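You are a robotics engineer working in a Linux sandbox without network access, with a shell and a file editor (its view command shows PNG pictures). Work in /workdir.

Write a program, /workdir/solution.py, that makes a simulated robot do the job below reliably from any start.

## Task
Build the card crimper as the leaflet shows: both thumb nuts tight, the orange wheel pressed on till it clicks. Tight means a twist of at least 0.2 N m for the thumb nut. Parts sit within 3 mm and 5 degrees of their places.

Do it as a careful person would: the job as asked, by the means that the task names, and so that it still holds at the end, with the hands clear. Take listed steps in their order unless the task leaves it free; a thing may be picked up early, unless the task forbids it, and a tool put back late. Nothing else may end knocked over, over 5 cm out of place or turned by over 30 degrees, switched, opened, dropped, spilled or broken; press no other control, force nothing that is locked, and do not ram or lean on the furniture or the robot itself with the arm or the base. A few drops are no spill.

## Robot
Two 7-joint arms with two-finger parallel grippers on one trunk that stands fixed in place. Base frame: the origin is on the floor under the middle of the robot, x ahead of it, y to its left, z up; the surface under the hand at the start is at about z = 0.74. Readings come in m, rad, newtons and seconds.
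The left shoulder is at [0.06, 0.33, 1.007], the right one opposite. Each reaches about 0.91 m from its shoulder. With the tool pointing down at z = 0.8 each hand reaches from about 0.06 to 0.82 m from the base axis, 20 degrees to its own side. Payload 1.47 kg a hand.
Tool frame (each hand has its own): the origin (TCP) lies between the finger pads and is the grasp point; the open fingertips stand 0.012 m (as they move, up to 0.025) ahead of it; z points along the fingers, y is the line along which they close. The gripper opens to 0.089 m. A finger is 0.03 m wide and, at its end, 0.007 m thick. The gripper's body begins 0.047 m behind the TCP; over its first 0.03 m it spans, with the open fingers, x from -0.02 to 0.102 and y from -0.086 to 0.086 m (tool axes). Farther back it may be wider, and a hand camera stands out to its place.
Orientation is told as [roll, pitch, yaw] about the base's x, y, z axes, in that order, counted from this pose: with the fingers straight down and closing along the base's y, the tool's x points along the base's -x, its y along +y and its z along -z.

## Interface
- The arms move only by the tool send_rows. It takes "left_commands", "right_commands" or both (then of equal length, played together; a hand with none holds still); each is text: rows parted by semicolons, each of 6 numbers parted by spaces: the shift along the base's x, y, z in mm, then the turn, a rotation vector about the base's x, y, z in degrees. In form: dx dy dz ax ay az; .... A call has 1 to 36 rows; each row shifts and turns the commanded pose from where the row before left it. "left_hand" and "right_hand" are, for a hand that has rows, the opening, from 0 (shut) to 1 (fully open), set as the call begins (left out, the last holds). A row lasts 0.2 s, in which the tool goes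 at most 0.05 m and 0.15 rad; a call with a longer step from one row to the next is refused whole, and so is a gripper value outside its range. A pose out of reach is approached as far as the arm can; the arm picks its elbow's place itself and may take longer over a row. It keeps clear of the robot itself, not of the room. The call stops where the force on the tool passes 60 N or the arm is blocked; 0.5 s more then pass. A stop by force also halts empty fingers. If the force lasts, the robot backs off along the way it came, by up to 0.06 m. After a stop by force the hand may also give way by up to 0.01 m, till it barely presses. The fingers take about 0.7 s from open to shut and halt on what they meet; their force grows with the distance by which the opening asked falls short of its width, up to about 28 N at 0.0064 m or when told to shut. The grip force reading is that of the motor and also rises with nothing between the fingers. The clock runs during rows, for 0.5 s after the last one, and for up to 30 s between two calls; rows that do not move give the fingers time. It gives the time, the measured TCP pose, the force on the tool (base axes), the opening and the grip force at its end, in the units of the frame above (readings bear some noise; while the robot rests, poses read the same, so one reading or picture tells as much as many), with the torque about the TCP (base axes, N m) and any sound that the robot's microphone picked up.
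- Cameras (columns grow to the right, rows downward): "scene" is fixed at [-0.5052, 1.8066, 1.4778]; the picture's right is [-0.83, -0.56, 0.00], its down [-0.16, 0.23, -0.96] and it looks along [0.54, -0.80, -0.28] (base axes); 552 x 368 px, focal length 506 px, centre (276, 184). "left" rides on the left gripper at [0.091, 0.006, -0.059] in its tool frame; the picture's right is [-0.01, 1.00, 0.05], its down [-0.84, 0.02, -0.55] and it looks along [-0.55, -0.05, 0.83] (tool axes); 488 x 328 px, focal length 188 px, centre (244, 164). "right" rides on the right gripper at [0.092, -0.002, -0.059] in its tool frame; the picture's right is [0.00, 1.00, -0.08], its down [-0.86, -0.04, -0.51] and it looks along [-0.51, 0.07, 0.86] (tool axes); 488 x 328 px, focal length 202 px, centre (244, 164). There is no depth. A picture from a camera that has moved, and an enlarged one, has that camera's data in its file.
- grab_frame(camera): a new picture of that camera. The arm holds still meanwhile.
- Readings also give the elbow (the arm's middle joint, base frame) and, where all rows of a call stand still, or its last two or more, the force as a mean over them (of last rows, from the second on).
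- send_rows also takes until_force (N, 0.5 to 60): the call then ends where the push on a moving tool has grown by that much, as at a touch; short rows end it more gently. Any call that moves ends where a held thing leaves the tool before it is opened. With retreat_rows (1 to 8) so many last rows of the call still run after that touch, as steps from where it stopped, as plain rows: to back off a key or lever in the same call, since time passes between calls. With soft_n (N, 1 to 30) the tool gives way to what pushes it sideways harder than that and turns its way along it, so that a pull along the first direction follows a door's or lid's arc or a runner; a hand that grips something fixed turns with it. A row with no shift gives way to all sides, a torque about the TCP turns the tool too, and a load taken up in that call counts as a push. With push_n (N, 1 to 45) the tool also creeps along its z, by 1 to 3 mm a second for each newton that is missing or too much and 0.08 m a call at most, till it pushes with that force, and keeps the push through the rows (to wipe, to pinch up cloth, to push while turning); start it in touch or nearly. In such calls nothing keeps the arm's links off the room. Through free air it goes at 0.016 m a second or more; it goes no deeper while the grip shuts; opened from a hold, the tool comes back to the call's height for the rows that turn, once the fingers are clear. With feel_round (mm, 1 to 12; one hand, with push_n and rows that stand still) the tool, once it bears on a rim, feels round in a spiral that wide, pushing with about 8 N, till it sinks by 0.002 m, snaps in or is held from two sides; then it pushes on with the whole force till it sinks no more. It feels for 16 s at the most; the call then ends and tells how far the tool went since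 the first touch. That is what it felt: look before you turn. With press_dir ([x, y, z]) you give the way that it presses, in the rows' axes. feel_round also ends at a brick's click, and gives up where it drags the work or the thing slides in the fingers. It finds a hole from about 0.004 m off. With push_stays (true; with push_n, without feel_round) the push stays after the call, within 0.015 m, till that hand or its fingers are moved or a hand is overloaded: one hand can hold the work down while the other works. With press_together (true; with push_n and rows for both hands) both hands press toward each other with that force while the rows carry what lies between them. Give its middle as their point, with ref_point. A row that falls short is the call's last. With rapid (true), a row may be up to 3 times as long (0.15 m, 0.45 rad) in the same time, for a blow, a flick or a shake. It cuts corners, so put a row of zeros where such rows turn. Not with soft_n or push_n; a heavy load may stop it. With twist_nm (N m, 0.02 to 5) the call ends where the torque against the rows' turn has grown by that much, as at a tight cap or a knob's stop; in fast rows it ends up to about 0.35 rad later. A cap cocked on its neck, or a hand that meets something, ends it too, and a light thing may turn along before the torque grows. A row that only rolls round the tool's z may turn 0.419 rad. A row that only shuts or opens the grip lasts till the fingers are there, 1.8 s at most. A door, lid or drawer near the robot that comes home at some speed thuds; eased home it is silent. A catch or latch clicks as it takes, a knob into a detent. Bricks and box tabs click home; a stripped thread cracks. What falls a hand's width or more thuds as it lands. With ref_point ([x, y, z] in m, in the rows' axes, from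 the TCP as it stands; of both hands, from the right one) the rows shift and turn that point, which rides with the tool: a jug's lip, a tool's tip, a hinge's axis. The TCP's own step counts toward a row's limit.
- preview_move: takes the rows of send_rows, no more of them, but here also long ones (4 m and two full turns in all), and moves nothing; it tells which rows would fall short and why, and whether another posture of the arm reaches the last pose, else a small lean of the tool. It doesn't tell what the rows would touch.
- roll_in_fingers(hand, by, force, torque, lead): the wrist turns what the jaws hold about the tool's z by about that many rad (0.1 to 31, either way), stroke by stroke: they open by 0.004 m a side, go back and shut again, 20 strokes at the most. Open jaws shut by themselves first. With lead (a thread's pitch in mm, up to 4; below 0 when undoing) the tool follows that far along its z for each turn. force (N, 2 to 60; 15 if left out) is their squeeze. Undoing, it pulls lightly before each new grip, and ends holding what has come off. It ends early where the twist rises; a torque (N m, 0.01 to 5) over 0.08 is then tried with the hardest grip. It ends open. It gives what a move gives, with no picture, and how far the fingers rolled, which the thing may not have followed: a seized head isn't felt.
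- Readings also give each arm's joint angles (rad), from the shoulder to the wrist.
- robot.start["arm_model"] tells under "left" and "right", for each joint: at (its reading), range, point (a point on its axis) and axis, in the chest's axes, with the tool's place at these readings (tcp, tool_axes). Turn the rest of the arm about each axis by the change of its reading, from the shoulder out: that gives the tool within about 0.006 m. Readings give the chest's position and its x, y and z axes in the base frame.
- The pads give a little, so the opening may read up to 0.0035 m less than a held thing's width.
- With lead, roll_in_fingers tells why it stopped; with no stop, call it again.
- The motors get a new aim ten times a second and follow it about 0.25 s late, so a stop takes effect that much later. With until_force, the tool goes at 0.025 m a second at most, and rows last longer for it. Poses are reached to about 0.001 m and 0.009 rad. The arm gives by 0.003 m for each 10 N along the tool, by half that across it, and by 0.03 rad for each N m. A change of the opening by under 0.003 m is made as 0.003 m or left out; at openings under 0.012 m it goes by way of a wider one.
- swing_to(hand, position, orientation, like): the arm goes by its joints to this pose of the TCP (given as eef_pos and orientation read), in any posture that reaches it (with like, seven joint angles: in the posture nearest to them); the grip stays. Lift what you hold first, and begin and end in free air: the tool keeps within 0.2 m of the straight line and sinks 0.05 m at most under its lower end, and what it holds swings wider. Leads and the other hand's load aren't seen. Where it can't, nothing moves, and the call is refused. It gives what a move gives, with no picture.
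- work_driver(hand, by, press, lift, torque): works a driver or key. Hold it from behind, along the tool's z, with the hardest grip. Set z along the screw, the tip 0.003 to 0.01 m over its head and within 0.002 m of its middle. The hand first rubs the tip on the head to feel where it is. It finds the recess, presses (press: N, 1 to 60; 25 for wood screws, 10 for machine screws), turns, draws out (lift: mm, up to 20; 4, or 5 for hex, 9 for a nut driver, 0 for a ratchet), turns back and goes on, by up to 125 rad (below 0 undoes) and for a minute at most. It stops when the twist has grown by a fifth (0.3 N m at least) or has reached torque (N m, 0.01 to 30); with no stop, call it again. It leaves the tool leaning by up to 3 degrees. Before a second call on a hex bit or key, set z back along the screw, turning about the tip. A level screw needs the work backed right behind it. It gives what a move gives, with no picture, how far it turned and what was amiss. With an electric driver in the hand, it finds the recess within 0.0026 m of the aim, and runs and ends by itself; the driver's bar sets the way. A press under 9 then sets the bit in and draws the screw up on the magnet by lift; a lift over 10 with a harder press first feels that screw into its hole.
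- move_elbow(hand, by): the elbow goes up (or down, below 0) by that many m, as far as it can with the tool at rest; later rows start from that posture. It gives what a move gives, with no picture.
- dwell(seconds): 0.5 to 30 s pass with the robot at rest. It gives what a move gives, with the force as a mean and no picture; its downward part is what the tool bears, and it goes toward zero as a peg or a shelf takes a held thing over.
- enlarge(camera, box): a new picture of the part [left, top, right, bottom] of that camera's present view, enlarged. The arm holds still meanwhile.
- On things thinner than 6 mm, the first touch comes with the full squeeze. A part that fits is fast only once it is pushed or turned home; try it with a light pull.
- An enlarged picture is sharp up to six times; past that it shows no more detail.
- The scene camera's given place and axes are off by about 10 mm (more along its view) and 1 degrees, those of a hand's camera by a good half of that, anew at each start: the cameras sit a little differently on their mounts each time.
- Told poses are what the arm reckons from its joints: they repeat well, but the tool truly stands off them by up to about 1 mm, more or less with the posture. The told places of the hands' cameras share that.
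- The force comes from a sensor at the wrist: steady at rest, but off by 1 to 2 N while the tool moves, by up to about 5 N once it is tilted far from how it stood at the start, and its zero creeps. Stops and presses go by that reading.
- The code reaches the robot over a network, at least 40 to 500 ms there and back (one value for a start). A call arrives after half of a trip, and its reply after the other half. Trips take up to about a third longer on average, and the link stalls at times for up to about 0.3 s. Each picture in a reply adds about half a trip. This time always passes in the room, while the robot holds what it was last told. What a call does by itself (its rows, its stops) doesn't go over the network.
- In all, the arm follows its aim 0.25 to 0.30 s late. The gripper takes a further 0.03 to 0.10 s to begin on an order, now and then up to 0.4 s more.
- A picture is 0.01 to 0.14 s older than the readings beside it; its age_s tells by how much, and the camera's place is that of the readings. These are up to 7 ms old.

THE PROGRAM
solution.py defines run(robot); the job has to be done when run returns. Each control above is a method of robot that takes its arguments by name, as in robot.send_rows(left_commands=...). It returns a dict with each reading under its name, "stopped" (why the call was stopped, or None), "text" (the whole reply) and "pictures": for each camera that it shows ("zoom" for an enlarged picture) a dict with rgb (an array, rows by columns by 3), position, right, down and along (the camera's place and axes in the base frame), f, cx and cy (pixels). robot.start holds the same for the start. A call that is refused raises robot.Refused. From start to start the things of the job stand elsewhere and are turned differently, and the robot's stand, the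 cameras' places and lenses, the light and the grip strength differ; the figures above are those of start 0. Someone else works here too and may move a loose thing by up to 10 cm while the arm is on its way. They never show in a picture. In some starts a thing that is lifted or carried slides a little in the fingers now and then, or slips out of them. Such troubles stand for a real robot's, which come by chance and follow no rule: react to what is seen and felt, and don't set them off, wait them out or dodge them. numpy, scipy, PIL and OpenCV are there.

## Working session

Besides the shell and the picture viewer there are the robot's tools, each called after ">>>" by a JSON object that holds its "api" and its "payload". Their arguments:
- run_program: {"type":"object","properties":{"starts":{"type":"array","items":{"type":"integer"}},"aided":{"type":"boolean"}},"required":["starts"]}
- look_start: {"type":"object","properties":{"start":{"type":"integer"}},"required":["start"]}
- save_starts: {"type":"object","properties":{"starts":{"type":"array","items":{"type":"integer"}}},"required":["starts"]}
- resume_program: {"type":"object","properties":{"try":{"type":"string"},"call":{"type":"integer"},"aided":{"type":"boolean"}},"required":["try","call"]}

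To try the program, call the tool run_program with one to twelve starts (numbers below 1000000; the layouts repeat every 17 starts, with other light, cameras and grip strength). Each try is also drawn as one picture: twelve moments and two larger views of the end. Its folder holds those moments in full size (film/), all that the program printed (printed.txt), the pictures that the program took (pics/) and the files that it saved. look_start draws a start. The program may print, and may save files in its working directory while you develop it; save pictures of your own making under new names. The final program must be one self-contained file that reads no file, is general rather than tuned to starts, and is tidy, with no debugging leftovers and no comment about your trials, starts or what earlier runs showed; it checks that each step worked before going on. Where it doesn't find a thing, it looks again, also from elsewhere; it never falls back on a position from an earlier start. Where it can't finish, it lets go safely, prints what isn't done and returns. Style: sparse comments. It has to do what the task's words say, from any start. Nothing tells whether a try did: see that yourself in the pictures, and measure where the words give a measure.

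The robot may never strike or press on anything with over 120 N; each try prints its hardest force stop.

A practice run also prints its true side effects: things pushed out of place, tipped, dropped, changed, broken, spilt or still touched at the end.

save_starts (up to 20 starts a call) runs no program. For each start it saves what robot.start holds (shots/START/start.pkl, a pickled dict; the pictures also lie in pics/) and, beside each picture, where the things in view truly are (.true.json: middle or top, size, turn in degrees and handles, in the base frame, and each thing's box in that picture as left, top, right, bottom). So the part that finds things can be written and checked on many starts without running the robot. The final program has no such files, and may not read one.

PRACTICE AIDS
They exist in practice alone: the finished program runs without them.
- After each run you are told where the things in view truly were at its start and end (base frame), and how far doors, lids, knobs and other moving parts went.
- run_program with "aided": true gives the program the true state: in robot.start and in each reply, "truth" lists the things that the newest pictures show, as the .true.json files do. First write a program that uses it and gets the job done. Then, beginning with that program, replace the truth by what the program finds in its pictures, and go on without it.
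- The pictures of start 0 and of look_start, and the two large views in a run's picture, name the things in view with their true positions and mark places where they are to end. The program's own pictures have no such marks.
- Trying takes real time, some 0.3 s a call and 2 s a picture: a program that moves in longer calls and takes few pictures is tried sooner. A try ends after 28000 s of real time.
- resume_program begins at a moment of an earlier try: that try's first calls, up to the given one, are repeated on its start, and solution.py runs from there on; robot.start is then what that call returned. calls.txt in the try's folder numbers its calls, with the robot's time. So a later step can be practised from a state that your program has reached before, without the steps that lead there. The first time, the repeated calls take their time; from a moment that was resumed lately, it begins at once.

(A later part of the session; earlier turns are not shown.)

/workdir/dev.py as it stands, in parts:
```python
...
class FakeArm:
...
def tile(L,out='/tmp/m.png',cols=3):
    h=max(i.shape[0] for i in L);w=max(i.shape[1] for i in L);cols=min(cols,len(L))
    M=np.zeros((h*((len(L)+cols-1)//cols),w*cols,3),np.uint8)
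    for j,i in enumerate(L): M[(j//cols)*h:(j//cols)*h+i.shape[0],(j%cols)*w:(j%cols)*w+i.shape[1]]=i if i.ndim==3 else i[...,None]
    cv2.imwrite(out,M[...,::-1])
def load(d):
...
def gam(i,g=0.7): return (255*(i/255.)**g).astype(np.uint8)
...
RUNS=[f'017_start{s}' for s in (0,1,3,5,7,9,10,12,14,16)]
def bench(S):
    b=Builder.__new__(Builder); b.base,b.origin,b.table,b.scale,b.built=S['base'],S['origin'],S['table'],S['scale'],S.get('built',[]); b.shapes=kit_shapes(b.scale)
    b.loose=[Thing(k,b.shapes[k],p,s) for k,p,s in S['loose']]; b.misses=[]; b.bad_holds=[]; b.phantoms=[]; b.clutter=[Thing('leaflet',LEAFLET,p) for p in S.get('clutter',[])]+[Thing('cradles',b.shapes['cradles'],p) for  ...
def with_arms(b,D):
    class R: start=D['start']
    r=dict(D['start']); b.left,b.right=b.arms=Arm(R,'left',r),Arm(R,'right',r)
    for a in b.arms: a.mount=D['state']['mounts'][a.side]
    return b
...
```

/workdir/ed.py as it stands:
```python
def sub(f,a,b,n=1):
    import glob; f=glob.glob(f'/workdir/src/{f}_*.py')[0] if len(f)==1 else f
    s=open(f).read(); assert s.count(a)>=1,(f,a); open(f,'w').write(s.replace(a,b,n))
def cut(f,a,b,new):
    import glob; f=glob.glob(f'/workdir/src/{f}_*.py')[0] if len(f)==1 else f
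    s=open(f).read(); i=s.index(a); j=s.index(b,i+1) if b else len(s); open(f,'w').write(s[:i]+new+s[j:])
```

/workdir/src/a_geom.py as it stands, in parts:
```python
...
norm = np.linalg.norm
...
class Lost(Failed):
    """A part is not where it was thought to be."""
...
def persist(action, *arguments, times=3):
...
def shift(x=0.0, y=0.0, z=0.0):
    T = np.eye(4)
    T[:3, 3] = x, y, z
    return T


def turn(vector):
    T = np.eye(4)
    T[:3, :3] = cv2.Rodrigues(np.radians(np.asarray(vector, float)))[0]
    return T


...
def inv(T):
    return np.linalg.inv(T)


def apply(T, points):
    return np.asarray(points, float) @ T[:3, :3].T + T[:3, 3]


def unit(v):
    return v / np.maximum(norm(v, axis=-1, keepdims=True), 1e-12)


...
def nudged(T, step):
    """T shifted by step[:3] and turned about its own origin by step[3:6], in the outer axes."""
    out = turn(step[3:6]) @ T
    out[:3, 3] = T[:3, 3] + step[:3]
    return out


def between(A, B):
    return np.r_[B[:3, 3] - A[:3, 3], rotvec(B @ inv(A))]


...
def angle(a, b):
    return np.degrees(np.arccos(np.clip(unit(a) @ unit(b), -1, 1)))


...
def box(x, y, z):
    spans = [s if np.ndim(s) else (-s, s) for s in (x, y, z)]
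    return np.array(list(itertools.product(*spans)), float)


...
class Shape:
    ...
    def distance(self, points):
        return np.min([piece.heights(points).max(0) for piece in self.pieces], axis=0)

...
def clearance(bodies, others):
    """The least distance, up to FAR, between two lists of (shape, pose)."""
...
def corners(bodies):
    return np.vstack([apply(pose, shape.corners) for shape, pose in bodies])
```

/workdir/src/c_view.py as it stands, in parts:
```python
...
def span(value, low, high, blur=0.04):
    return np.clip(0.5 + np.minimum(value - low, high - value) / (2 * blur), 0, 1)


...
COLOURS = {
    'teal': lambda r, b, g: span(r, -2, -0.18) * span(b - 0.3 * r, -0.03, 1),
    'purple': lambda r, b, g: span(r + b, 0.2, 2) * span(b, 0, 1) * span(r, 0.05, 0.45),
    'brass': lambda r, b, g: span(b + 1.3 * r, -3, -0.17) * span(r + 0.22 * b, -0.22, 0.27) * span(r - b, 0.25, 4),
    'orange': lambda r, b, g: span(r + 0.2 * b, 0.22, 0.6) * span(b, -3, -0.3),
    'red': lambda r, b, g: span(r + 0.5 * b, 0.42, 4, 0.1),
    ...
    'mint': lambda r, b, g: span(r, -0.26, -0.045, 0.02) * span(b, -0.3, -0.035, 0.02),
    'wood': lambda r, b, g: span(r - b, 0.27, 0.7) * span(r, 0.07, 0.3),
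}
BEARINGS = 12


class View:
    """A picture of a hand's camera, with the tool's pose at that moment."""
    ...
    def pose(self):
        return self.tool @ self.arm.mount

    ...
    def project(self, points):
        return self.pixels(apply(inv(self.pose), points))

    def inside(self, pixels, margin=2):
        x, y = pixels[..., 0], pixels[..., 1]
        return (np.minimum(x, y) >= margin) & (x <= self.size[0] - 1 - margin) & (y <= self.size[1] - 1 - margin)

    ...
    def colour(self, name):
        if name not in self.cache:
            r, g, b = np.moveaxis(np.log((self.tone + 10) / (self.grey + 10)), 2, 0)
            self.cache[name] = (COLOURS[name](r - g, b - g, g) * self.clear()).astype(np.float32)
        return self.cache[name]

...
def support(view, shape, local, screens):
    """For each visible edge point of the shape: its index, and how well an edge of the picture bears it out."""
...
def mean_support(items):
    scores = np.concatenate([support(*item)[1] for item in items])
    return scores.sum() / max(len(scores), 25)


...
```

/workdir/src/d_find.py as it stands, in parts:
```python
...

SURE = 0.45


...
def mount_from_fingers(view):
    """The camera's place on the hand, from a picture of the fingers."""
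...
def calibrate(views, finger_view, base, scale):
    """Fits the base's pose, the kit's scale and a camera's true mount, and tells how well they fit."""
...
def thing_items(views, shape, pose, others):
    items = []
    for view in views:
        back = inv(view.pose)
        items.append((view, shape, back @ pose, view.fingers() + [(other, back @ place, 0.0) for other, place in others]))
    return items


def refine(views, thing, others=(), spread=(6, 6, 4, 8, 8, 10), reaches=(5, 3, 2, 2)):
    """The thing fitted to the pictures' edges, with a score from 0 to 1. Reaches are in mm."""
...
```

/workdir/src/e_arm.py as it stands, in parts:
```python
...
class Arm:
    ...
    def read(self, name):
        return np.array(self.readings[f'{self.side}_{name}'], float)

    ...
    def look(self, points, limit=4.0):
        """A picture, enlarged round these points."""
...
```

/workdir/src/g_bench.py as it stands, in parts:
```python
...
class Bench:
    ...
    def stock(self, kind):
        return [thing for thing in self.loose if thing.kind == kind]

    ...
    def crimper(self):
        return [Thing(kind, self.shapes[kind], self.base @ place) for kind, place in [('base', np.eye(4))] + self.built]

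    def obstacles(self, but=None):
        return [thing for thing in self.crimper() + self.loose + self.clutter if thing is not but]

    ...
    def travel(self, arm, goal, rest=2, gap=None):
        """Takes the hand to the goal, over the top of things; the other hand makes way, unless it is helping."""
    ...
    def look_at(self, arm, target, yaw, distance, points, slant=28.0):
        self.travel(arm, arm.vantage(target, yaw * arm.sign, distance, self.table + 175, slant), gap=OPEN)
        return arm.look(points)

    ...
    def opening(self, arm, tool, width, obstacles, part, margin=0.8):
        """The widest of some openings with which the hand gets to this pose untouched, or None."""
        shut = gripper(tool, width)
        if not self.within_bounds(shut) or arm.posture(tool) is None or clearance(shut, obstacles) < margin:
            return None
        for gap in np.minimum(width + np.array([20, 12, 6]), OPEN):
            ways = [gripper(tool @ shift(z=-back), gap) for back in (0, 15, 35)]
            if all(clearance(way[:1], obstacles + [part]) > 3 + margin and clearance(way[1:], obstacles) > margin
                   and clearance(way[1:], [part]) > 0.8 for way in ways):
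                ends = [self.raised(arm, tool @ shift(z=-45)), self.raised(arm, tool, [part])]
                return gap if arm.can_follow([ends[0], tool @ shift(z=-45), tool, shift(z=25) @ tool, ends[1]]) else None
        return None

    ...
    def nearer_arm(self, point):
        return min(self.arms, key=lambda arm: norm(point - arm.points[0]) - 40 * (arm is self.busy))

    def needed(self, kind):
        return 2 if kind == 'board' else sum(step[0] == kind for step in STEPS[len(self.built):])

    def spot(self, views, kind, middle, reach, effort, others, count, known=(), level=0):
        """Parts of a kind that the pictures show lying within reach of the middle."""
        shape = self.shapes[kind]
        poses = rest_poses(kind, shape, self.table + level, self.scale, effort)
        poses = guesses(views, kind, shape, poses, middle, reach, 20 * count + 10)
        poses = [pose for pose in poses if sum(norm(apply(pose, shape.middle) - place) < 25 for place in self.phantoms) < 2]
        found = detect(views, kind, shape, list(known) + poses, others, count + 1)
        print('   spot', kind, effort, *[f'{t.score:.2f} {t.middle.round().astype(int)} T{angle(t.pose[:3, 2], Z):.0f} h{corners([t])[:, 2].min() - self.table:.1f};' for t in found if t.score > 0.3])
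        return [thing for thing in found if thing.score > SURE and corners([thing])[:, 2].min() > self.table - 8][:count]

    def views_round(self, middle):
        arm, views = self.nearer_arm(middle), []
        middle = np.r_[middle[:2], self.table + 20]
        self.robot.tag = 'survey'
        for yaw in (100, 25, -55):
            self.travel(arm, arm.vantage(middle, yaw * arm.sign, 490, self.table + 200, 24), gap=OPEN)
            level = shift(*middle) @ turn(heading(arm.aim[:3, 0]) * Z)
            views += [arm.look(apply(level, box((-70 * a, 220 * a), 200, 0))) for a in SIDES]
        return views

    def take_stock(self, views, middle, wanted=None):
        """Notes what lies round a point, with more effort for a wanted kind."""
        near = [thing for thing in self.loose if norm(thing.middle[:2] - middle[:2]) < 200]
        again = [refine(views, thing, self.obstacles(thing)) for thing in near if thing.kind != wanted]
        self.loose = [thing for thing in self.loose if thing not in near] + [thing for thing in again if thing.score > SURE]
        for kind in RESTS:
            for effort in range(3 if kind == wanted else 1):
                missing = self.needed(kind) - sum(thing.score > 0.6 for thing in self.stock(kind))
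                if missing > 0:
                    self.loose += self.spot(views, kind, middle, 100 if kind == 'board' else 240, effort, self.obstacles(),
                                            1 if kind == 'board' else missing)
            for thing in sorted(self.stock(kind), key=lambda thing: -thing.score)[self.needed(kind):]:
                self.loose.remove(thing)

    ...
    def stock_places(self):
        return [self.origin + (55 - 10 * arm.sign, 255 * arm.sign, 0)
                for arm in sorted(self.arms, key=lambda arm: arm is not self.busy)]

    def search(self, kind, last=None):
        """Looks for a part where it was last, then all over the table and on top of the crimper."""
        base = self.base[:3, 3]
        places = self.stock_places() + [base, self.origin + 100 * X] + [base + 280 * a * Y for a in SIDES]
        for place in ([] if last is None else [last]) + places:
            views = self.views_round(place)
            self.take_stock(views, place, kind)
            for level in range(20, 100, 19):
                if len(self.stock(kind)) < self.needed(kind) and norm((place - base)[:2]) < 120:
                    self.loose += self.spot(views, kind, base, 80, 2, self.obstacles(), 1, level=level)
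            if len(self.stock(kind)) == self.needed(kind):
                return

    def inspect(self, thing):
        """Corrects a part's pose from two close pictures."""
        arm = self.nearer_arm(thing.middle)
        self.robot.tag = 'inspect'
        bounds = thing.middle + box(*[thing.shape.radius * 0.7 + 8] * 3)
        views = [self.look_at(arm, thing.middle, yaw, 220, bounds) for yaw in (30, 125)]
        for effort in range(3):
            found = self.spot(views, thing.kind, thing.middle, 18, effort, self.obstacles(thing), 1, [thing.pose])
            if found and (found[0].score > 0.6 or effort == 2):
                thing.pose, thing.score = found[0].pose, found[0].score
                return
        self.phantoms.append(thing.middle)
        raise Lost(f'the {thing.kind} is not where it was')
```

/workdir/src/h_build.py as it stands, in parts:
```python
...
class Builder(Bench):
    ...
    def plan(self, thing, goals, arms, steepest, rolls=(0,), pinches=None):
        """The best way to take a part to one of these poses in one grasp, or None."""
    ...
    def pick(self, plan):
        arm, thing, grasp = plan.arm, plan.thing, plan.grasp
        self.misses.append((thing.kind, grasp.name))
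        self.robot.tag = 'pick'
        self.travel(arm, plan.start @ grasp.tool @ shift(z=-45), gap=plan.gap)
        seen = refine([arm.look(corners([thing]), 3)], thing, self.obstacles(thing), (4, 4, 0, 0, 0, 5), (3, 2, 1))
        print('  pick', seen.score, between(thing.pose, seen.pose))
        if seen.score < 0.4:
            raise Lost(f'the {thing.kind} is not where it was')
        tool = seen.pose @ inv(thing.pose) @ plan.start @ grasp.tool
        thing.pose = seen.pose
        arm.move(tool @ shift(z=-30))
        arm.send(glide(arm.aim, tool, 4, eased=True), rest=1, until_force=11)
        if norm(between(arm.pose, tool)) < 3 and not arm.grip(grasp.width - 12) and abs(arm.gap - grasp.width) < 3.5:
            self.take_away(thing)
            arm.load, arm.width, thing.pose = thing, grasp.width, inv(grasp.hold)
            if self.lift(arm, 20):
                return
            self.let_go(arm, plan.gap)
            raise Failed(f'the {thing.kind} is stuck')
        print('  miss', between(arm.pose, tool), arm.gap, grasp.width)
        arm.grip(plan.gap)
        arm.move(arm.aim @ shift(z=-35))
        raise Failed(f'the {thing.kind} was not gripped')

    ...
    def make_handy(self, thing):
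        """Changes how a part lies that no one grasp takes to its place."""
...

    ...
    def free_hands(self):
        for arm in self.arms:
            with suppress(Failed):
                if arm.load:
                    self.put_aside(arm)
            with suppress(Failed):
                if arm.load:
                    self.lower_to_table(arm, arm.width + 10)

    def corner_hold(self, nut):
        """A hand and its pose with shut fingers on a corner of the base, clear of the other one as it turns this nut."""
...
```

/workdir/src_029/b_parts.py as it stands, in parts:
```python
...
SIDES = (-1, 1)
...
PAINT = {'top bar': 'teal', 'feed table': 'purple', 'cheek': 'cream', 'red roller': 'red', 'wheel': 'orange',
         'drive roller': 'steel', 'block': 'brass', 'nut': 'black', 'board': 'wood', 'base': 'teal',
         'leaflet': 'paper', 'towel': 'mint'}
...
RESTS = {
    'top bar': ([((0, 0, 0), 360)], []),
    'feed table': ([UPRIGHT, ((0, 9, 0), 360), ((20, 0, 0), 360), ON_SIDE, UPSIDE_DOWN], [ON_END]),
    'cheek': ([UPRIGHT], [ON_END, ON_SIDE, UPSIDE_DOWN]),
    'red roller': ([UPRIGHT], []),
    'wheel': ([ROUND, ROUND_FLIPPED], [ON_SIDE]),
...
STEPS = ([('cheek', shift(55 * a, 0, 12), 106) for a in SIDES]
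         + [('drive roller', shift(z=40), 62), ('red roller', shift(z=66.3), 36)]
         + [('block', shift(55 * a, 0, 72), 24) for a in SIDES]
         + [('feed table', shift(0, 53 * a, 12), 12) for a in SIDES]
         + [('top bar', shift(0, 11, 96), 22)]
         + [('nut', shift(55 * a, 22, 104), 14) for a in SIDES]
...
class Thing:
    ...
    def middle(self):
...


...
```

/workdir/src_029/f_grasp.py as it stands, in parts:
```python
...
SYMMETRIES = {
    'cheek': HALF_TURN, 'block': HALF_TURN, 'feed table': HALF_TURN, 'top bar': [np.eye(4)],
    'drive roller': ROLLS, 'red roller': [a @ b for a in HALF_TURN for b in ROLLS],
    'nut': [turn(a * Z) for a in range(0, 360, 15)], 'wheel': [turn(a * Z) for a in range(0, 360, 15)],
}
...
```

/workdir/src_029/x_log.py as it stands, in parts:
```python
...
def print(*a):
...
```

```bash
cd /workdir && export OMP_NUM_THREADS=1 OPENBLAS_NUM_THREADS=1; cat > r241.py <<'E'
exec(open('/workdir/dev.py').read())
st=pickle.load(open('shots/241/start.pkl','rb')); arm=FakeArm(st,'right')
def V(n,gap=88.9):
    f=f'/workdir/runs/030_start241/pics/{n:03d}_zoom.'; j=json.load(open(f+'json')); j['rgb']=cv2.imread(f+'png')[...,::-1].copy(); arm.gap=gap; return View(j,arm)
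fv=V(25,36); [V(n) for n in (29,32,36)]; rich=[V(n) for n in (58,61,65,68,72)]
if os.path.exists('/tmp/c241.pkl'): base,scale,mount=pickle.load(open('/tmp/c241.pkl','rb'))
else:
    arm.mount=mount_from_fingers(fv)
    base,scale,mount,q=calibrate(rich,fv,shift(401,-79,739)@turn(-17*Z),1.01); print(base[:3,3],scale,q); pickle.dump((base,scale,mount),open('/tmp/c241.pkl','wb'))
arm.mount=mount
b=bench(dict(base=base,origin=np.array([599,-80,base[2,3]]),table=base[2,3],scale=scale,loose=[],built=[(k,shift(*p[:3,3]*(scale-1))@p) for k,p,d in STEPS[:10]]))
for c,yaw in (((724,-298),26-90),((661,-320),26-90)): b.clutter.append(Thing('cradles',b.shapes['cradles'],shift(*c,767)@turn(yaw*Z)))
E
cat > q.py <<'E'
exec(open('/workdir/r241.py').read())
for ns,mid in (((521,522,525,526,529,530),(470,-80)),((553,554,557,558,561,562),b.origin[:2]+(65,-255)),((580,581,584,585,588,589),b.base[:2,3])):
    views=[V(n) for n in ns]; print(ns); b.loose=[]; b.take_stock(views,np.r_[mid,b.table],'nut')
    if ns[0]==553:
        t=refine(views,Thing('nut',b.shapes['nut'],shift(696,-218,756)@turn(180*X)@shift(*-b.shapes['nut'].middle)),b.obstacles()); print('true',t.score,t.middle,mean_support(thing_items(views,t.shape,t.pose,b.obstacles())))
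    for t in b.stock('nut'):
        print(t.middle,[ (len(s),round(s.mean(),2)) for it in thing_items(views,t.shape,t.pose,b.obstacles(t)) for s in [support(*it)[1]] if len(s)])
E
python3 q.py
```

```text
[400.31 -78.97 738.75] 1.0149414313037561 (np.float64(0.7210356926257703), np.float64(0.8549708137768579))
(521, 522, 525, 526, 529, 530)
   spot wheel 0
   spot nut 0
   spot nut 1
   spot nut 2 0.51 [ 252 -314  755] T119 h-0.1; 0.43 [ 257 -285  764] T119 h9.0;
   spot board 0
[ 252.32 -313.95  755.27] [(135, np.float64(0.6))]
(553, 554, 557, 558, 561, 562)
   spot wheel 0 0.82 [ 633 -422  760] T0 h8.8;
   spot nut 0
   spot nut 1 0.36 [ 854 -269  764] T98 h10.2; 0.32 [ 606 -505  764] T96 h9.9;
   spot nut 2 0.39 [ 623 -504  761] T113 h5.6; 0.37 [ 665 -488  761] T62 h8.4;
   spot board 0 0.89 [ 643 -329  742] T0 h-1.3;
true 0.3486364586934743 [ 695.49 -218.04  755.61] 0.8703321261104023
(580, 581, 584, 585, 588, 589)
   spot wheel 0
   spot nut 0
   spot nut 1 0.36 [ 163 -217  760] T84 h7.1; 0.35 [ 185 -321  754] T90 h1.4;
   spot nut 2 0.57 [ 196 -311  764] T117 h8.4; 0.56 [ 160 -312  754] T120 h-1.2;
   spot board 0
[ 196.41 -311.1   763.69] [(130, np.float64(0.63))]
```

```bash
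cd /workdir && export OMP_NUM_THREADS=1 OPENBLAS_NUM_THREADS=1; cat det.py; cat > q.py <<'E'
exec(open('/workdir/r241.py').read())
L=[]
for n in (553,554,557,558,561):
    v=V(n); p=v.project(np.array([695.5,-218,756])).astype(int)
    s=np.s_[max(p[1]-24,0):p[1]+24,p[0]-24:p[0]+24]
    for im in (gam(v.rgb),np.uint8(255*np.dstack([v.colour('brass'),v.colour('black'),v.colour('wood')]))): L.append(cv2.resize(im[s],None,fx=5,fy=5,interpolation=0))
    r,g,bl=np.log((v.tone[p[1],p[0]-18:p[0]+1:2]+10)/(v.grey+10)).T; print(r-g,bl-g,g,sep='\n')
tile(L[::2]+L[1::2],cols=5)
E
python3 q.py
```

```text
exec(open('/workdir/dev.py').read())
import builtins
out=[]
def print(*a):
    if a[0]=='   spot': out.append(a[1][:2]+':'+','.join(x[:4][1:] for x in a[3:]))
for r in (ALL+sys.argv[2:])[int(sys.argv[1])::2]:
    D,arms,V,S=load2(r); views=[v for v in V if v.tag=='survey'][:12]; S=D['states'][min(D['states'])] if D.get('states') else S
    b=with_arms(bench(S),D); b.loose=[]; b.built=[]; out.clear(); t0=time.time()
    b.views_round=lambda p:[v for v in views if v.arm.side==('left' if p[1]>b.origin[1] else 'right')]
    b.survey()
    builtins.print(r[-3:],'L',[(round(float(t.score),2),(t.pose[:2,3]-b.origin[:2]).round().tolist()) for t in b.clutter],' '.join(out),round(time.time()-t0),flush=True)
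[0.15 0.15 0.07 0.05 0.06 0.21 0.22 0.25 0.24 0.24]
[-0.3  -0.22 -0.04 -0.   -0.09 -0.57 -0.72 -0.81 -0.7  -0.61]
[-0.02 -0.56 -0.6  -0.61 -0.62 -0.44  0.14  0.14  0.09 -0.31]
[0.17 0.17 0.15 0.12 0.04 0.08 0.21 0.24 0.25 0.26]
[-0.35 -0.32 -0.29 -0.14 -0.03 -0.12 -0.57 -0.74 -0.76 -0.72]
[-0.03 -0.07 -0.25 -0.72 -0.73 -0.74 -0.34  0.07  0.01 -0.39]
[0.16 0.17 0.13 0.05 0.03 0.06 0.26 0.22 0.24 0.22]
[-0.29 -0.27 -0.13 -0.03 -0.02 -0.09 -0.73 -0.7  -0.81 -0.77]
[-0.12 -0.49 -0.74 -0.54 -0.56 -0.64 -0.7   0.14  0.21  0.21]
[0.16 0.16 0.14 0.16 0.05 0.04 0.13 0.23 0.22 0.22]
[-0.32 -0.31 -0.28 -0.22 -0.04 -0.04 -0.24 -0.69 -0.73 -0.76]
[-0.1  -0.14 -0.22 -0.81 -0.69 -0.64 -0.8  -0.32  0.1   0.11]
[0.13 0.12 0.12 0.11 0.11 0.06 0.15 0.25 0.21 0.23]
[-0.28 -0.28 -0.27 -0.23 -0.17 -0.04 -0.23 -0.73 -0.7  -0.75]
[ 0.46  0.52  0.5   0.34 -0.54 -0.72 -0.91 -0.53  0.07  0.14]
```

View /tmp/m.png

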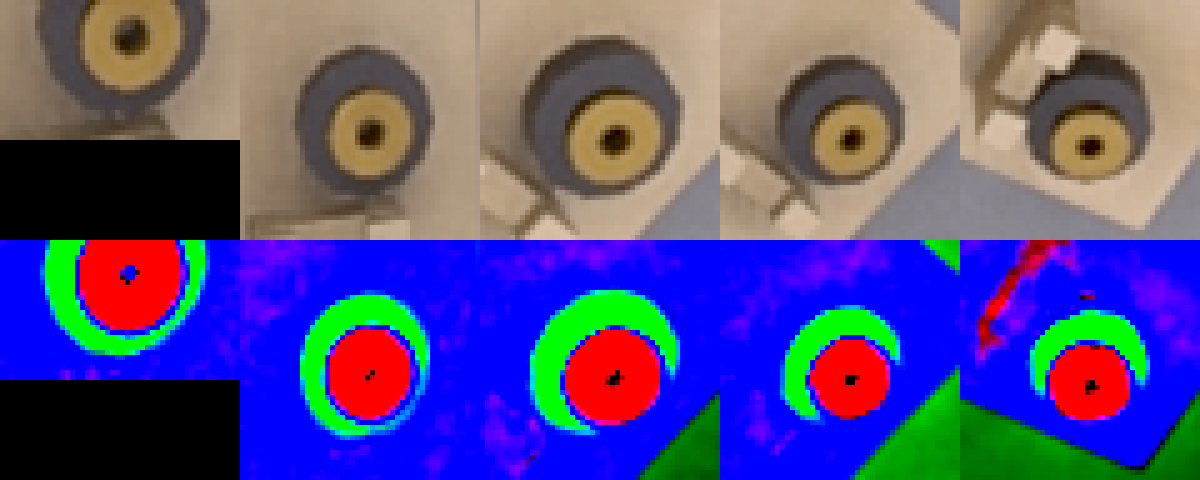

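```bash
cd /workdir && export OMP_NUM_THREADS=1 OPENBLAS_NUM_THREADS=1; (python3 det.py 0 > /tmp/old0.txt & python3 det.py 1 > /tmp/old1.txt; wait); python3 - <<'E'
from ed import *
sub('c',"""    'wood': lambda r, b, g: span(r - b, 0.27, 0.7) * span(r, 0.07, 0.3),
""","""    'wood': lambda r, b, g: span(r - b, 0.27, 0.7) * span(r, 0.07, 0.3),
    'bronze': lambda r, b, g: span(r, 0, 0.3) * span(b, -0.7, 0) * span(g, -3, -0.3, 0.1),
    'black to brass': lambda *tone: np.max([COLOURS[name](*tone) for name in ('black', 'bronze', 'brass')], axis=0),
""")
sub('b',"'nut': 'black',","'nut': 'black to brass',")
sub('g',"""        poses = [pose for pose in poses if sum(norm(apply(pose, shape.middle) - place) < 25 for place in self.phantoms) < 2]
""","""        poses = [pose for pose in poses if self.credible(views, apply(pose, shape.middle))]
""")
sub('g',"""    def spot(self, views,""",'''    def credible(self, views, middle):
        """Whether a find here lies over the table, shows in two pictures and has not proved false."""
        return (middle[0] > 225 and sum(view.inside(view.project(middle)) for view in views) > 1
                and sum(norm(middle - place) < 25 for place in self.phantoms) < 2)

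    def spot(self, views,''')
sub('g',"""        middle = np.r_[middle[:2], self.table + 20]
""","""        middle = np.r_[max(middle[0], 340), middle[1], self.table + 20]
""")
sub('g',"""            views = self.views_round(place)
            self.take_stock(views, place, kind)
            for level in range(20, 100, 19):
                if len(self.stock(kind)) < self.needed(kind) and norm((place - base)[:2]) < 120:
                    self.loose += self.spot(views, kind, base, 80, 2, self.obstacles(), 1, level=level)
""","""            with suppress(Failed):
                views = self.views_round(place)
                self.take_stock(views, place, kind)
                for level in range(20, 100, 19):
                    if len(self.stock(kind)) < self.needed(kind) and norm((place - base)[:2]) < 120:
                        self.loose += self.spot(views, kind, base, 80, 2, self.obstacles(), 1, level=level)
""")
cut('g',"        views = [self.look_at(arm, thing.middle, yaw, 220","        self.phantoms.append","""        with suppress(Failed):
            views = [self.look_at(arm, thing.middle, yaw, 220, bounds) for yaw in (30, 125)]
            for effort in range(3):
                found = self.spot(views, thing.kind, thing.middle, 18, effort, self.obstacles(thing), 1, [thing.pose])
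                if found and (found[0].score > 0.6 or effort == 2):
                    thing.pose, thing.score = found[0].pose, found[0].score
                    return
""")
cut('h',"        self.travel(arm, plan.start @ grasp.tool @ shift(z=-45), gap=plan.gap)","        tool = seen.pose @","""        over = plan.start @ grasp.tool @ shift(z=-45)
        for height in (0, 70):
            self.travel(arm, shift(z=height) @ over, gap=plan.gap)
            seen = refine([arm.look(corners([thing]), 3)], thing, self.obstacles(thing), (4, 4, 0, 0, 0, 5), (3, 2, 1))
            print('  pick', seen.score, between(thing.pose, seen.pose))
            if seen.score > 0.4:
                break
        else:
            raise Lost(f'the {thing.kind} is not where it was')
""")
E
cat > q.py <<'E'
exec(open('/workdir/r241.py').read())
for ns,mid in (((521,522,525,526,529,530),(470,-80)),((553,554,557,558,561,562),b.origin[:2]+(65,-255)),((580,581,584,585,588,589),b.base[:2,3]),((540,541,544,545,548,549),(250,-310))):
    views=[V(n) for n in ns]; print(ns); b.loose=[]; b.take_stock(views,np.r_[mid,b.table],'nut')
E
python3 q.py | grep -v -e board -e wheel;  (python3 det.py 0 > /tmp/new0.txt & python3 det.py 1 > /tmp/new1.txt; wait); for k in 0 1; do paste -d'\n' /tmp/old$k.txt /tmp/new$k.txt | sed 's/L \[.*\])\]//; s/ [a-z][a-z]: / /g; s/ [a-z][a-z]: / /g; s/ [a-z][a-z]: / /g'; done
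```

```text
Still running in the background as job /tmp/bash_jobs.1000/c0f931212aa1 (pid 9286).Traceback (most recent call last):
  File "/workdir/det.py", line 8, in <module>
    b=with_arms(bench(S),D); b.loose=[]; b.built=[]; out.clear(); t0=time.time()
                ~~~~~^^^
  File "<string>", line 69, in bench
KeyError: 'loose'
Traceback (most recent call last):
  File "/workdir/det.py", line 8, in <module>
    b=with_arms(bench(S),D); b.loose=[]; b.built=[]; out.clear(); t0=time.time()
                ~~~~~^^^
  File "<string>", line 69, in bench
KeyError: 'loose'
```

```bash
J=/tmp/bash_jobs.1000/c0f931212aa1; for i in $(seq 55); do [ -f $J/rc ] && break; sleep 10; done; cat $J/stdout | cut -c1-200
```

```text
(521, 522, 525, 526, 529, 530)
   spot nut 0 0.85 [ 696 -218  756] T180 h8.2;
(553, 554, 557, 558, 561, 562)
   spot nut 0 0.82 [ 695 -218  756] T180 h8.2;
(580, 581, 584, 585, 588, 589)
   spot nut 0 0.31 [ 235 -241  744] T0 h-3.3;
   spot nut 1 0.45 [ 240 -239  749] T86 h-4.0; 0.32 [ 238 -177  763] T87 h9.8;
   spot nut 2 0.32 [ 238 -177  763] T87 h9.8;
(540, 541, 544, 545, 548, 549)
   spot nut 0
   spot nut 1 0.34 [225 -80 763] T90 h10.5;
   spot nut 2 0.45 [ 234 -122  749] T69 h-3.9; 0.43 [ 231 -147  761] T70 h7.8;
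204  to:.78,.41 fe:.75,.66 ch:.84,.84 dr:.44,.33 bo:.82 re:.82 wh:.82 dr:.74,.40 bl:.77,.74 nu:.85,.82 bo:.87 77
204  to:.78,.41 fe:.75,.66 ch:.84,.84 dr:.44,.33 bo:.82 re:.82 wh:.82 dr:.74,.40 bl:.77,.74 nu:.88,.86 bo:.87 74
206  to:.81,.69 fe:.75,.73 ch:.82,.80,.35 dr:.43,.44 bo:.84 re:.81 wh:.78 dr:.70,.35 bl:.79,.75 nu:.80,.80 bo:.90 74
206  to:.81,.50 fe:.75,.73 ch:.82,.80,.35 dr:.43,.44 bo:.84 re:.81 wh:.78 dr:.70,.35 bl:.79,.75 nu:.88,.85,.30 bo:.90 73
208  to:.75,.41 fe:.71,.52 ch:.74,.73 dr:.43 bo:.74 re:.84 wh:.86 dr:.72,.45 bl:.85,.83 nu:.89,.85 bo:.80 72
208  to:.75,.41 fe:.71,.52 ch:.74,.73 dr:.41 bo:.74 re:.84 wh:.86 dr:.72,.45 bl:.85,.83 nu:.92,.89 bo:.80 74
210  to:.85,.48 fe:.79,.77 ch:.83,.80 dr:.40,.31 bo:.85 re:.83 wh:.85 dr:.74,.44 bl:.68,.68 nu:.89,.85,.31 bo:.82 76
210  to:.85,.48 fe:.79,.77 ch:.83,.80 dr:.40 bo:.85 re:.83 wh:.85 dr:.74,.36 bl:.68,.68 nu:.91,.89,.45 bo:.82 76
212  to:.74,.50 fe:.73,.66 ch:.68,.68,.33 dr:.35,.31 bo:.75 re:.81 wh:.84 dr:.71,.40 bl:.76,.71 nu:.85,.86,.37 bo:.84 75
212  to:.74,.50 fe:.73,.66 ch:.68,.68,.33 dr:.35,.31 bo:.75 re:.81 wh:.84 dr:.71,.40 bl:.76,.71 nu:.90,.89,.42 bo:.84 78
214  to:.76,.39 fe:.79,.72 ch:.77,.75 dr:.55,.32 bo:.73 re:.79 wh:.74 dr:.70,.32 bl:.69,.69 nu:.88,.78,.37 bo:.84 77
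214  to:.76,.39 fe:.79,.72 ch:.77,.75 dr:.34,.32 bo:.73 re:.79 wh:.74 dr:.70,.39 bl:.69,.69 nu:.88,.79,.38 bo:.84 78
205  to:.76,.40 fe:.76,.75 ch:.79,.76 dr:.42 bo:.76 re:.76 wh:.75 dr:.63,.44 bl:.81,.75 nu:.87,.78,.32 bo:.81 75
205  to:.76,.40 fe:.76,.75 ch:.79,.76 dr:.42 bo:.76 re:.76 wh:.75 dr:.63,.40 bl:.81,.75 nu:.87,.83,.32 bo:.81 71
207  to:.79,.48 fe:.79,.75 ch:.79,.80 dr:.47,.37 bo:.83 re:.81 wh:.80 dr:.69,.46 bl:.79,.57 nu:.82,.77 bo:.83 78
207  to:.79,.48 fe:.79,.75 ch:.79,.80 dr:.47,.37 bo:.83 re:.81 wh:.80 dr:.69,.46 bl:.79,.57 nu:.88,.82 bo:.83 75
209  to:.76,.46 fe:.74,.67 ch:.73,.65,.31 dr:.40,.33 bo:.77 re:.83 wh:.80 dr:.62,.35 bl:.70,.63 nu:.88,.80 bo:.79 74
209  to:.76,.46 fe:.74,.67 ch:.73,.65,.31 dr:.40,.33 bo:.77 re:.83 wh:.80 dr:.62,.35 bl:.70,.63 nu:.89,.87 bo:.79 75
211  to:.86,.50 fe:.81,.77 ch:.84,.83,.31 dr:.43,.39 nu:.39 bo:.86 re:.80 wh:.79 dr:.73,.42 bl:.61,.59 nu:.84,.84 bo:.84 76
211  to:.86,.50 fe:.81,.77 ch:.84,.83,.31 dr:.43,.39 nu:.39 bo:.86 re:.80 wh:.79 dr:.73,.42 bl:.61,.59 nu:.85,.84,.37 bo:.84 76
213  to:.76,.52 fe:.81,.77 ch:.82,.83 dr:.44,.49 bo:.85 re:.82 wh:.76 dr:.71,.39 bl:.74,.65 nu:.80,.67,.31 bo:.89 77
213  to:.76,.52 fe:.81,.77 ch:.82,.83 dr:.44,.49 bo:.85 re:.82 wh:.76 dr:.71,.39 bl:.74,.65 nu:.86,.67,.31 bo:.89 79
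215  to:.81,.48 fe:.78,.77 ch:.81,.78 dr:.37 bo:.81 re:.80 wh:.78 dr:.62,.38 bl:.74,.66 nu:.76,.70 bo:.91 75
215  to:.81,.48 fe:.78,.77 ch:.81,.78 dr:.37 bo:.81 re:.80 wh:.78 dr:.62,.38 bl:.74,.66 nu:.85,.79 bo:.91 72
t13  to:.78,.49 fe:.74,.68 ch:.72,.66 dr:.38,.33 bo:.76 re:.83 wh:.80 dr:.67,.47 bl:.78,.74 nu:.87,.82 bo:.83 76
t13  to:.78,.40 fe:.74,.68 ch:.72,.66 dr:.39,.33 bo:.76 re:.83 wh:.80 dr:.67,.47 bl:.78,.74 nu:.90,.87 bo:.83 74
```

```bash
cd /workdir && export OMP_NUM_THREADS=1 OPENBLAS_NUM_THREADS=1; python3 - <<'E'
from ed import *
sub('d',"SURE = 0.45\n","LIKELY, SURE = 0.45, 0.6\n")
s=open('src/g_bench.py').read(); print(s.count('SURE')); open('src/g_bench.py','w').write(s.replace('SURE','LIKELY'))
sub('g',"sum(thing.score > 0.6 for thing in self.stock(kind))","sum(thing.score >= SURE for thing in self.stock(kind))")
cut('g',"    def search(self, kind, last=None):",None,'''    def search(self, kind, last=None):
        """Looks for a part where it was last, then all over the table and on top of the crimper."""
        base = self.base[:3, 3]
        places = self.stock_places() + [base, self.origin + 100 * X] + [base + 280 * a * Y for a in SIDES]
        for place in ([] if last is None else [last]) + places:
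            with suppress(Failed):
                views = self.views_round(place)
                self.take_stock(views, place, kind)
                for level in range(20, 100, 19):
                    if not self.confirm(kind) and norm((place - base)[:2]) < 120:
                        self.loose += self.spot(views, kind, base, 80, 2, self.obstacles(), 1, level=level)
            if self.confirm(kind):
                return

    def confirm(self, kind):
        """Takes a close look at doubtful finds. Tells whether all parts of this kind are found."""
        for thing in self.stock(kind):
            with suppress(Lost):
                if thing.score < SURE:
                    self.inspect(thing)
        return len(self.stock(kind)) >= self.needed(kind)

    def inspect(self, thing):
        """Corrects a part's pose from two close pictures."""
        arm = self.nearer_arm(thing.middle)
        self.robot.tag = 'inspect'
        bounds = thing.middle + box(*[thing.shape.radius * 0.7 + 8] * 3)
        with suppress(Failed):
            views = [persist(self.look_at, arm, thing.middle, yaw, 220, bounds) for yaw in (30, 125)]
            for effort in range(3):
                found = self.spot(views, thing.kind, thing.middle, 18, effort, self.obstacles(thing), 1, [thing.pose])
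                if found and (found[0].score > SURE or effort == 2):
                    thing.pose, thing.score = found[0].pose, max(found[0].score, SURE)
                    return
        self.loose.remove(thing)
        self.phantoms.append(thing.middle)
        raise Lost(f'the {thing.kind} is not where it was')
''')
sub('g',"clearance(way[:1], obstacles + [part]) > 3 + margin and clearance(way[1:], obstacles) > margin\n                   and clearance(way[1:], [part]) > 0.8 for way in ways):","clearance(way[:1], obstacles + self.cloths + [part]) > 3 + margin\n                   and clearance(way[1:], obstacles) > margin and clearance(way[1:], [part]) > 0.8 for way in ways):")
E
grep -n "SURE" src/*.py | wc -l; cat plans.py; sed -n '/def fit_part/,/def free_hands/p' src/h_build.py
```

```text
2
5
# offline coverage of the planner: random rests of a kind, followed through detours
exec(open('/workdir/dev.py').read())
import builtins
def print(*a): pass
def chain_plan(b,thing,place):
    steps=[]
    for k in range(5):
        goals=[b.base@place@t for t in SYMMETRIES[thing.kind]]
        p=b.plan(thing,goals,[b.right],66) if thing.kind=='wheel' else b.plan(thing,goals,b.arms,30)
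        if p: return steps+['ok']
        try: p=b.plan_detour(thing)
        except Failed: return steps+['STUCK']
        P=p.end; ax=np.vstack([P[:3,:3].T,-P[:3,:3].T]); up=ax[ax[:,2].argmax()]
        P=nudged(P@shift(*thing.shape.middle),np.r_[0,0,0,unit(np.cross(up,Z))*angle(up,Z)])@shift(*-thing.shape.middle)
        thing.pose=shift(z=b.table-apply(P,thing.shape.corners)[:,2].min())@P
        steps.append(f'{p.grasp.name[1]:.0f}/{p.grasp.name[2]}/{p.grasp.name[3]}>T{angle(p.end[:3,2],Z):.0f}')
    return steps+['LOOP']
if __name__=='__main__':
  for run in sys.argv[1].split(','):
    D=pickle.load(open(f'/workdir/runs/{run}/log.pkl','rb')); rng=np.random.default_rng(0)
    for kind in sys.argv[2].split(','):
        S=[S for S in D['states'].values() if len(S['built'])<12 and STEPS[len(S['built'])][0]==kind][-1]
        for vec,_ in sum(RESTS[kind],[]):
            res=[];t0=time.time()
            for trial in range(int(sys.argv[3])):
                b=with_arms(bench(S),D); thing=b.stock(kind)[0]; place=STEPS[len(b.built)][1]; place=shift(*place[:3,3]*(b.scale-1))@place
                if kind=='wheel': b.base=shift(*b.base[:3,3])@turn(-80*Z)
                while True:
                    P=turn(rng.uniform(0,360)*Z)@turn(vec); thing.pose=shift(rng.uniform(330,800),b.origin[1]+rng.uniform(-380,380),b.table-apply(P,thing.shape.corners)[:,2].min())@P
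                    if clearance([thing],b.obstacles(thing))>10: break
                m=thing.middle[:2].round().astype(int); c=chain_plan(b,thing,place); res.append((str(m) if c[-1]!='ok' else '')+' '.join(c))
            builtins.print(kind,vec,' | '.join(res),f'({time.time()-t0:.0f}s)',flush=True)
    def fit_part(self, kind, place, depth):
        last, self.misses, self.phantoms = None, [], []
        for attempt in range(10):
            if last is not None or not self.stock(kind):
                self.search(kind, last)
            if not self.stock(kind):
                raise Failed(f'the {kind} was not found')
            things = sorted(self.stock(kind), key=lambda thing: angle(thing.pose[:3, 2], Z) + thing.middle[0] / 10)
            thing, last = things[attempt // 3 % len(things)], None
            print('STEP', kind, attempt, 'call', self.robot.n)
            try:
                if self.bring(thing, place, depth):
                    self.loose.remove(thing)
                    return thing
            except Failed as trouble:
                report(trouble)
                if isinstance(trouble, Lost):
                    last, self.loose = thing.middle, [other for other in self.loose if other is not thing]
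                self.free_hands()
        raise Failed(f'the {kind} could not be fitted')

    def free_hands(self):
```

```bash
cd /workdir && export OMP_NUM_THREADS=1 OPENBLAS_NUM_THREADS=1; cat > plans.py <<'E'
# offline coverage of the planner: rests of a kind, followed through detours.  plans.py RUNS KINDS TRIALS [clear]  |  plans.py RUNS (as they lie)
exec(open('/workdir/dev.py').read())
import builtins
shoved=[]
def print(*a):
    if a[0]=='  shove': shoved.append(a[3]); raise Lost('shove')
def chain_plan(b,thing,place):
    steps=[]; got=[]
    b.pick=lambda p:(got.append(p),b.misses.append(0))
    def set_down(arm,P,gap):
        ax=np.vstack([P[:3,:3].T,-P[:3,:3].T]); up=ax[ax[:,2].argmax()]; T=angle(P[:3,2],Z)
        P=nudged(P@shift(*thing.shape.middle),np.r_[0,0,0,unit(np.cross(up,Z))*angle(up,Z)])@shift(*-thing.shape.middle)
        thing.pose=shift(z=b.table-apply(P,thing.shape.corners)[:,2].min())@P; g=got[-1].grasp
        steps.append(f'{g.name[1]:.0f}/{g.name[2]}>T{T:.0f}')
    b.set_down=set_down; b.lower_to_table=lambda *a:steps.append('draw')
    for a in b.arms:
        def move(goal,*r,a=a): thing.pose=goal@inv(a.aim)@thing.pose
        a.move=move
    for k in range(6):
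        goals=[b.base@place@t for t in SYMMETRIES[thing.kind]]
        p=b.plan(thing,goals,[b.right],66) if thing.kind=='wheel' else b.plan(thing,goals,b.arms,30)
        if p: return steps+['ok']
        try: b.make_handy(thing)
        except Lost: thing.pose=shift(*shoved[-1])@thing.pose; steps.append('shove')
        except Failed: return steps+['STUCK']
    return steps+['LOOP']
def setup(S,D):
    b=with_arms(bench(S),D); kind,place,_=STEPS[len(b.built)]; place=shift(*place[:3,3]*(b.scale-1))@place
    if kind=='wheel': b.base=shift(*b.base[:3,3])@turn(-80*Z)
    return b,kind,place
if __name__=='__main__':
  for run in sys.argv[1].split(','):
    D=pickle.load(open(f'/workdir/runs/{run}/log.pkl','rb')); D['log']=None; rng=np.random.default_rng(int(run[-3:]))
    if len(sys.argv)==2:
        out=[]
        for S in D['states'].values():
            if len(S['built'])<12:
                b,kind,place=setup(S,D)
                for thing in b.stock(kind)[:1]: out.append(' '.join(chain_plan(b,thing,place)))
        builtins.print(run,' | '.join(out),flush=True); continue
    for kind in sys.argv[2].split(','):
        S=[S for S in D['states'].values() if len(S['built'])<12 and STEPS[len(S['built'])][0]==kind][-1]
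        for vec,_ in sum(RESTS[kind],[]):
            res=[];t0=time.time()
            for trial in range(int(sys.argv[3])):
                b,kind,place=setup(S,D); thing=b.stock(kind)[0]
                while True:
                    P=turn(rng.uniform(0,360)*Z)@turn(vec); thing.pose=shift(rng.uniform(280,820),b.origin[1]+rng.uniform(-400,400),b.table+9.3*b.scale*rng.integers(2)-apply(P,thing.shape.corners)[:,2].min())@P
                    boards=b.stock('board'); rest=[o for o in b.obstacles(thing) if o not in boards]+b.cloths
                    up=corners([thing])[:,2].min()>b.table+4
                    if up and not any(o.shape.distance(apply(inv(o.pose),np.r_[thing.middle[:2],b.table+4]))<0 for o in boards): continue
                    c=clearance([thing],rest+([] if up else boards))
                    if 0.3<c<(float(sys.argv[4]) if len(sys.argv)>4 else 99): break
                m=thing.middle[:2].round().astype(int); c=chain_plan(b,thing,place); res.append((str(m) if c[-1]!='ok' else '')+' '.join(c))
            builtins.print(kind,vec,' | '.join(res),f'({time.time()-t0:.0f}s)',flush=True)
E
timeout 560 python3 plans.py 028_start229,029_start233,027_start220,029_start231 & timeout 560 python3 plans.py 027_start216,028_start228,029_start235,028_start222,029_start225; wait
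```

```text
028_start229 ok | ok | ok | ok | 22/74>T12 ok | 22/74>T12 ok | ok | ok | ok | ok | ok | ok
027_start216 ok | ok | ok | ok | 22/0>T0 ok | 22/0>T0 ok | ok | ok | ok | ok | ok | 42/152>T90 ok
029_start233 ok | ok | ok | ok | 22/0>T0 ok | ok | ok | ok | ok | ok | ok
028_start228 ok | ok | ok | ok | ok | 22/68>T12 ok | ok | ok | ok | ok | ok | ok
027_start220 ok | ok | ok | ok | ok | ok | ok | ok | ok | ok | ok | ok
029_start235 ok | ok | ok | ok | 22/62>T0 ok | 22/62>T0 ok | ok | ok | ok | ok | ok | ok
029_start231 ok | ok | ok | ok | ok | 20/152>T90 20/62>T0 ok | ok | ok | ok | ok | ok | ok
028_start222 ok | ok | ok | ok | ok | ok | ok | ok | ok | ok | ok | ok
029_start225 ok | ok | ok | ok | ok | ok | ok | ok | ok | ok | ok | ok
```

```bash
cd /workdir && export OMP_NUM_THREADS=1 OPENBLAS_NUM_THREADS=1; cat > q.py <<'E'
__name__='x'; exec(open('/workdir/plans.py').read())
D=pickle.load(open(f'/workdir/runs/028_start229/log.pkl','rb'))
for S in D['states'].values():
    if len(S['built'])==5:
        b,kind,place=setup(S,D); t=b.stock('block')[0]; builtins.print(t.middle,t.pose[:3,2],len(b.cloths)); P0=t.pose
        for dy in (0,10,-10,20,-20):
            b,kind,place=setup(S,D); t=b.stock('block')[0]; t.pose=shift(*t.middle)@turn(dy*Z)@shift(*-t.middle)@P0
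            builtins.print(chain_plan(b,t,place))
E
python3 q.py; (python3 plans.py 029_start236 "cheek,drive roller,block,top bar" 8 > /tmp/p0.txt 2>&1 & python3 plans.py 029_start236 "feed table,nut,wheel,red roller" 8 > /tmp/p1.txt 2>&1; wait); cat /tmp/p0.txt /tmp/p1.txt
```

```text
[ 742.59 -470.81  747.26] [-0.01 -1.    0.  ] 1
['22/74>T12', 'ok']
['22/74>T12', 'ok']
['22/74>T12', 'ok']
['22/74>T12', 'ok']
['22/74>T12', 'ok']
cheek (0, 0, 0) ok | ok | ok | ok | ok | ok | ok | ok (3s)
cheek (0, 90, 0) 64/74>T12 ok | 64/74>T12 ok | 64/98>T90 64/74>T12 ok | 64/74>T12 ok | 64/74>T12 ok | 64/74>T12 ok | 64/74>T12 ok | 64/74>T12 ok (13s)
cheek (90, 0, 0) 16/62>T0 ok | 16/62>T0 ok | 16/62>T0 ok | 16/62>T0 ok | 16/106>T90 16/62>T0 ok | 16/74>T12 ok | 16/62>T0 ok | 16/68>T12 ok (10s)
cheek (180, 0, 0) 16/152>T90 16/-62>T0 ok | 16/152>T90 16/-62>T0 ok | 16/152>T90 16/-62>T0 ok | 16/152>T90 16/-62>T0 ok | 16/152>T90 16/62>T0 ok | 16/152>T90 16/-62>T0 ok | 16/152>T90 16/-62>T0 ok | 16/152>T90 16/-62>T0 ok (18s)
drive roller (0, 0, 0) ok | ok | ok | ok | ok | ok | ok | ok (3s)
block (0, 0, 0) ok | ok | ok | ok | ok | ok | ok | ok (4s)
block (90, 0, 0) 22/62>T0 ok | 22/74>T12 ok | 22/118>T90 22/62>T0 ok | 22/62>T0 ok | 22/74>T12 ok | 22/62>T0 ok | 22/74>T12 ok | 22/62>T0 ok (14s)
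block (0, 90, 0) 20/74>T12 ok | 20/74>T12 ok | 20/54>T0 ok | 20/62>T0 ok | 20/62>T0 ok | 20/62>T0 ok | 20/62>T0 ok | 20/62>T0 ok (9s)
block (180, 0, 0) 22/152>T90 22/62>T0 ok | 20/152>T90 20/62>T0 ok | [ 596 -389]STUCK | [789  46]STUCK | 22/164>T102 22/62>T0 ok | 22/164>T102 22/74>T12 ok | 20/152>T90 20/62>T0 ok | 22/164>T102 22/62>T0 ok (26s)
top bar (0, 0, 0) ok | ok | ok | ok | ok | ok | ok | ok (3s)
feed table (0, 0, 0) ok | ok | ok | ok | ok | ok | ok | 32/0>T0 ok (6s)
feed table (0, 9, 0) ok | ok | ok | ok | ok | ok | ok | ok (4s)
feed table (20, 0, 0) ok | ok | ok | ok | ok | ok | ok | ok (4s)
feed table (90, 0, 0) 18/-98>T90 6/0>T21 ok | 6/0>T21 ok | 6/-16>T21 ok | 6/0>T21 ok | 6/0>T21 ok | 6/0>T21 ok | 6/0>T21 ok | 6/0>T21 ok (8s)
feed table (180, 0, 0) 18/152>T90 6/0>T21 ok | 18/152>T90 6/0>T21 ok | 18/152>T90 6/0>T21 ok | 18/152>T90 6/0>T21 ok | 18/152>T90 6/0>T21 ok | 18/152>T90 6/0>T21 ok | 18/152>T90 6/0>T21 ok | 18/152>T90 6/0>T21 ok (23s)
feed table (0, 90, 0) 32/98>T90 32/62>T0 ok | 32/62>T0 ok | 32/90>T90 32/62>T0 ok | 32/62>T0 ok | 32/62>T0 ok | 32/98>T90 32/62>T0 ok | 32/62>T0 ok | 32/62>T0 ok (18s)
nut (0, 0, 0) ok | ok | ok | ok | ok | ok | ok | ok (3s)
nut (180, 0, 0) 28/152>T90 28/62>T0 ok | 28/152>T90 28/62>T0 ok | 28/164>T102 28/62>T0 ok | 28/164>T102 28/62>T0 ok | 28/164>T102 28/62>T0 ok | 28/152>T90 28/62>T0 ok | 28/164>T102 28/62>T0 ok | 28/164>T102 28/62>T0 ok (30s)
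nut (90, 0, 0) 28/62>T0 ok | 28/62>T0 ok | 28/62>T0 ok | 28/90>T90 28/62>T0 ok | 28/62>T0 ok | 28/62>T0 ok | 28/62>T0 ok | 28/62>T0 ok (8s)
wheel (0, 0, 0) ok | ok | ok | ok | ok | ok | ok | ok (3s)
wheel (180, 0, 0) 42/152>T90 ok | 42/152>T90 ok | 42/152>T90 ok | 42/152>T90 ok | 42/152>T90 ok | 42/152>T90 ok | 42/152>T90 ok | 42/152>T90 ok (26s)
wheel (90, 0, 0) ok | ok | 42/62>T0 ok | ok | 42/62>T0 ok | 42/62>T0 ok | 42/74>T12 ok | 42/106>T90 ok (45s)
red roller (0, 0, 0) ok | ok | ok | ok | ok | ok | ok | ok (3s)
```

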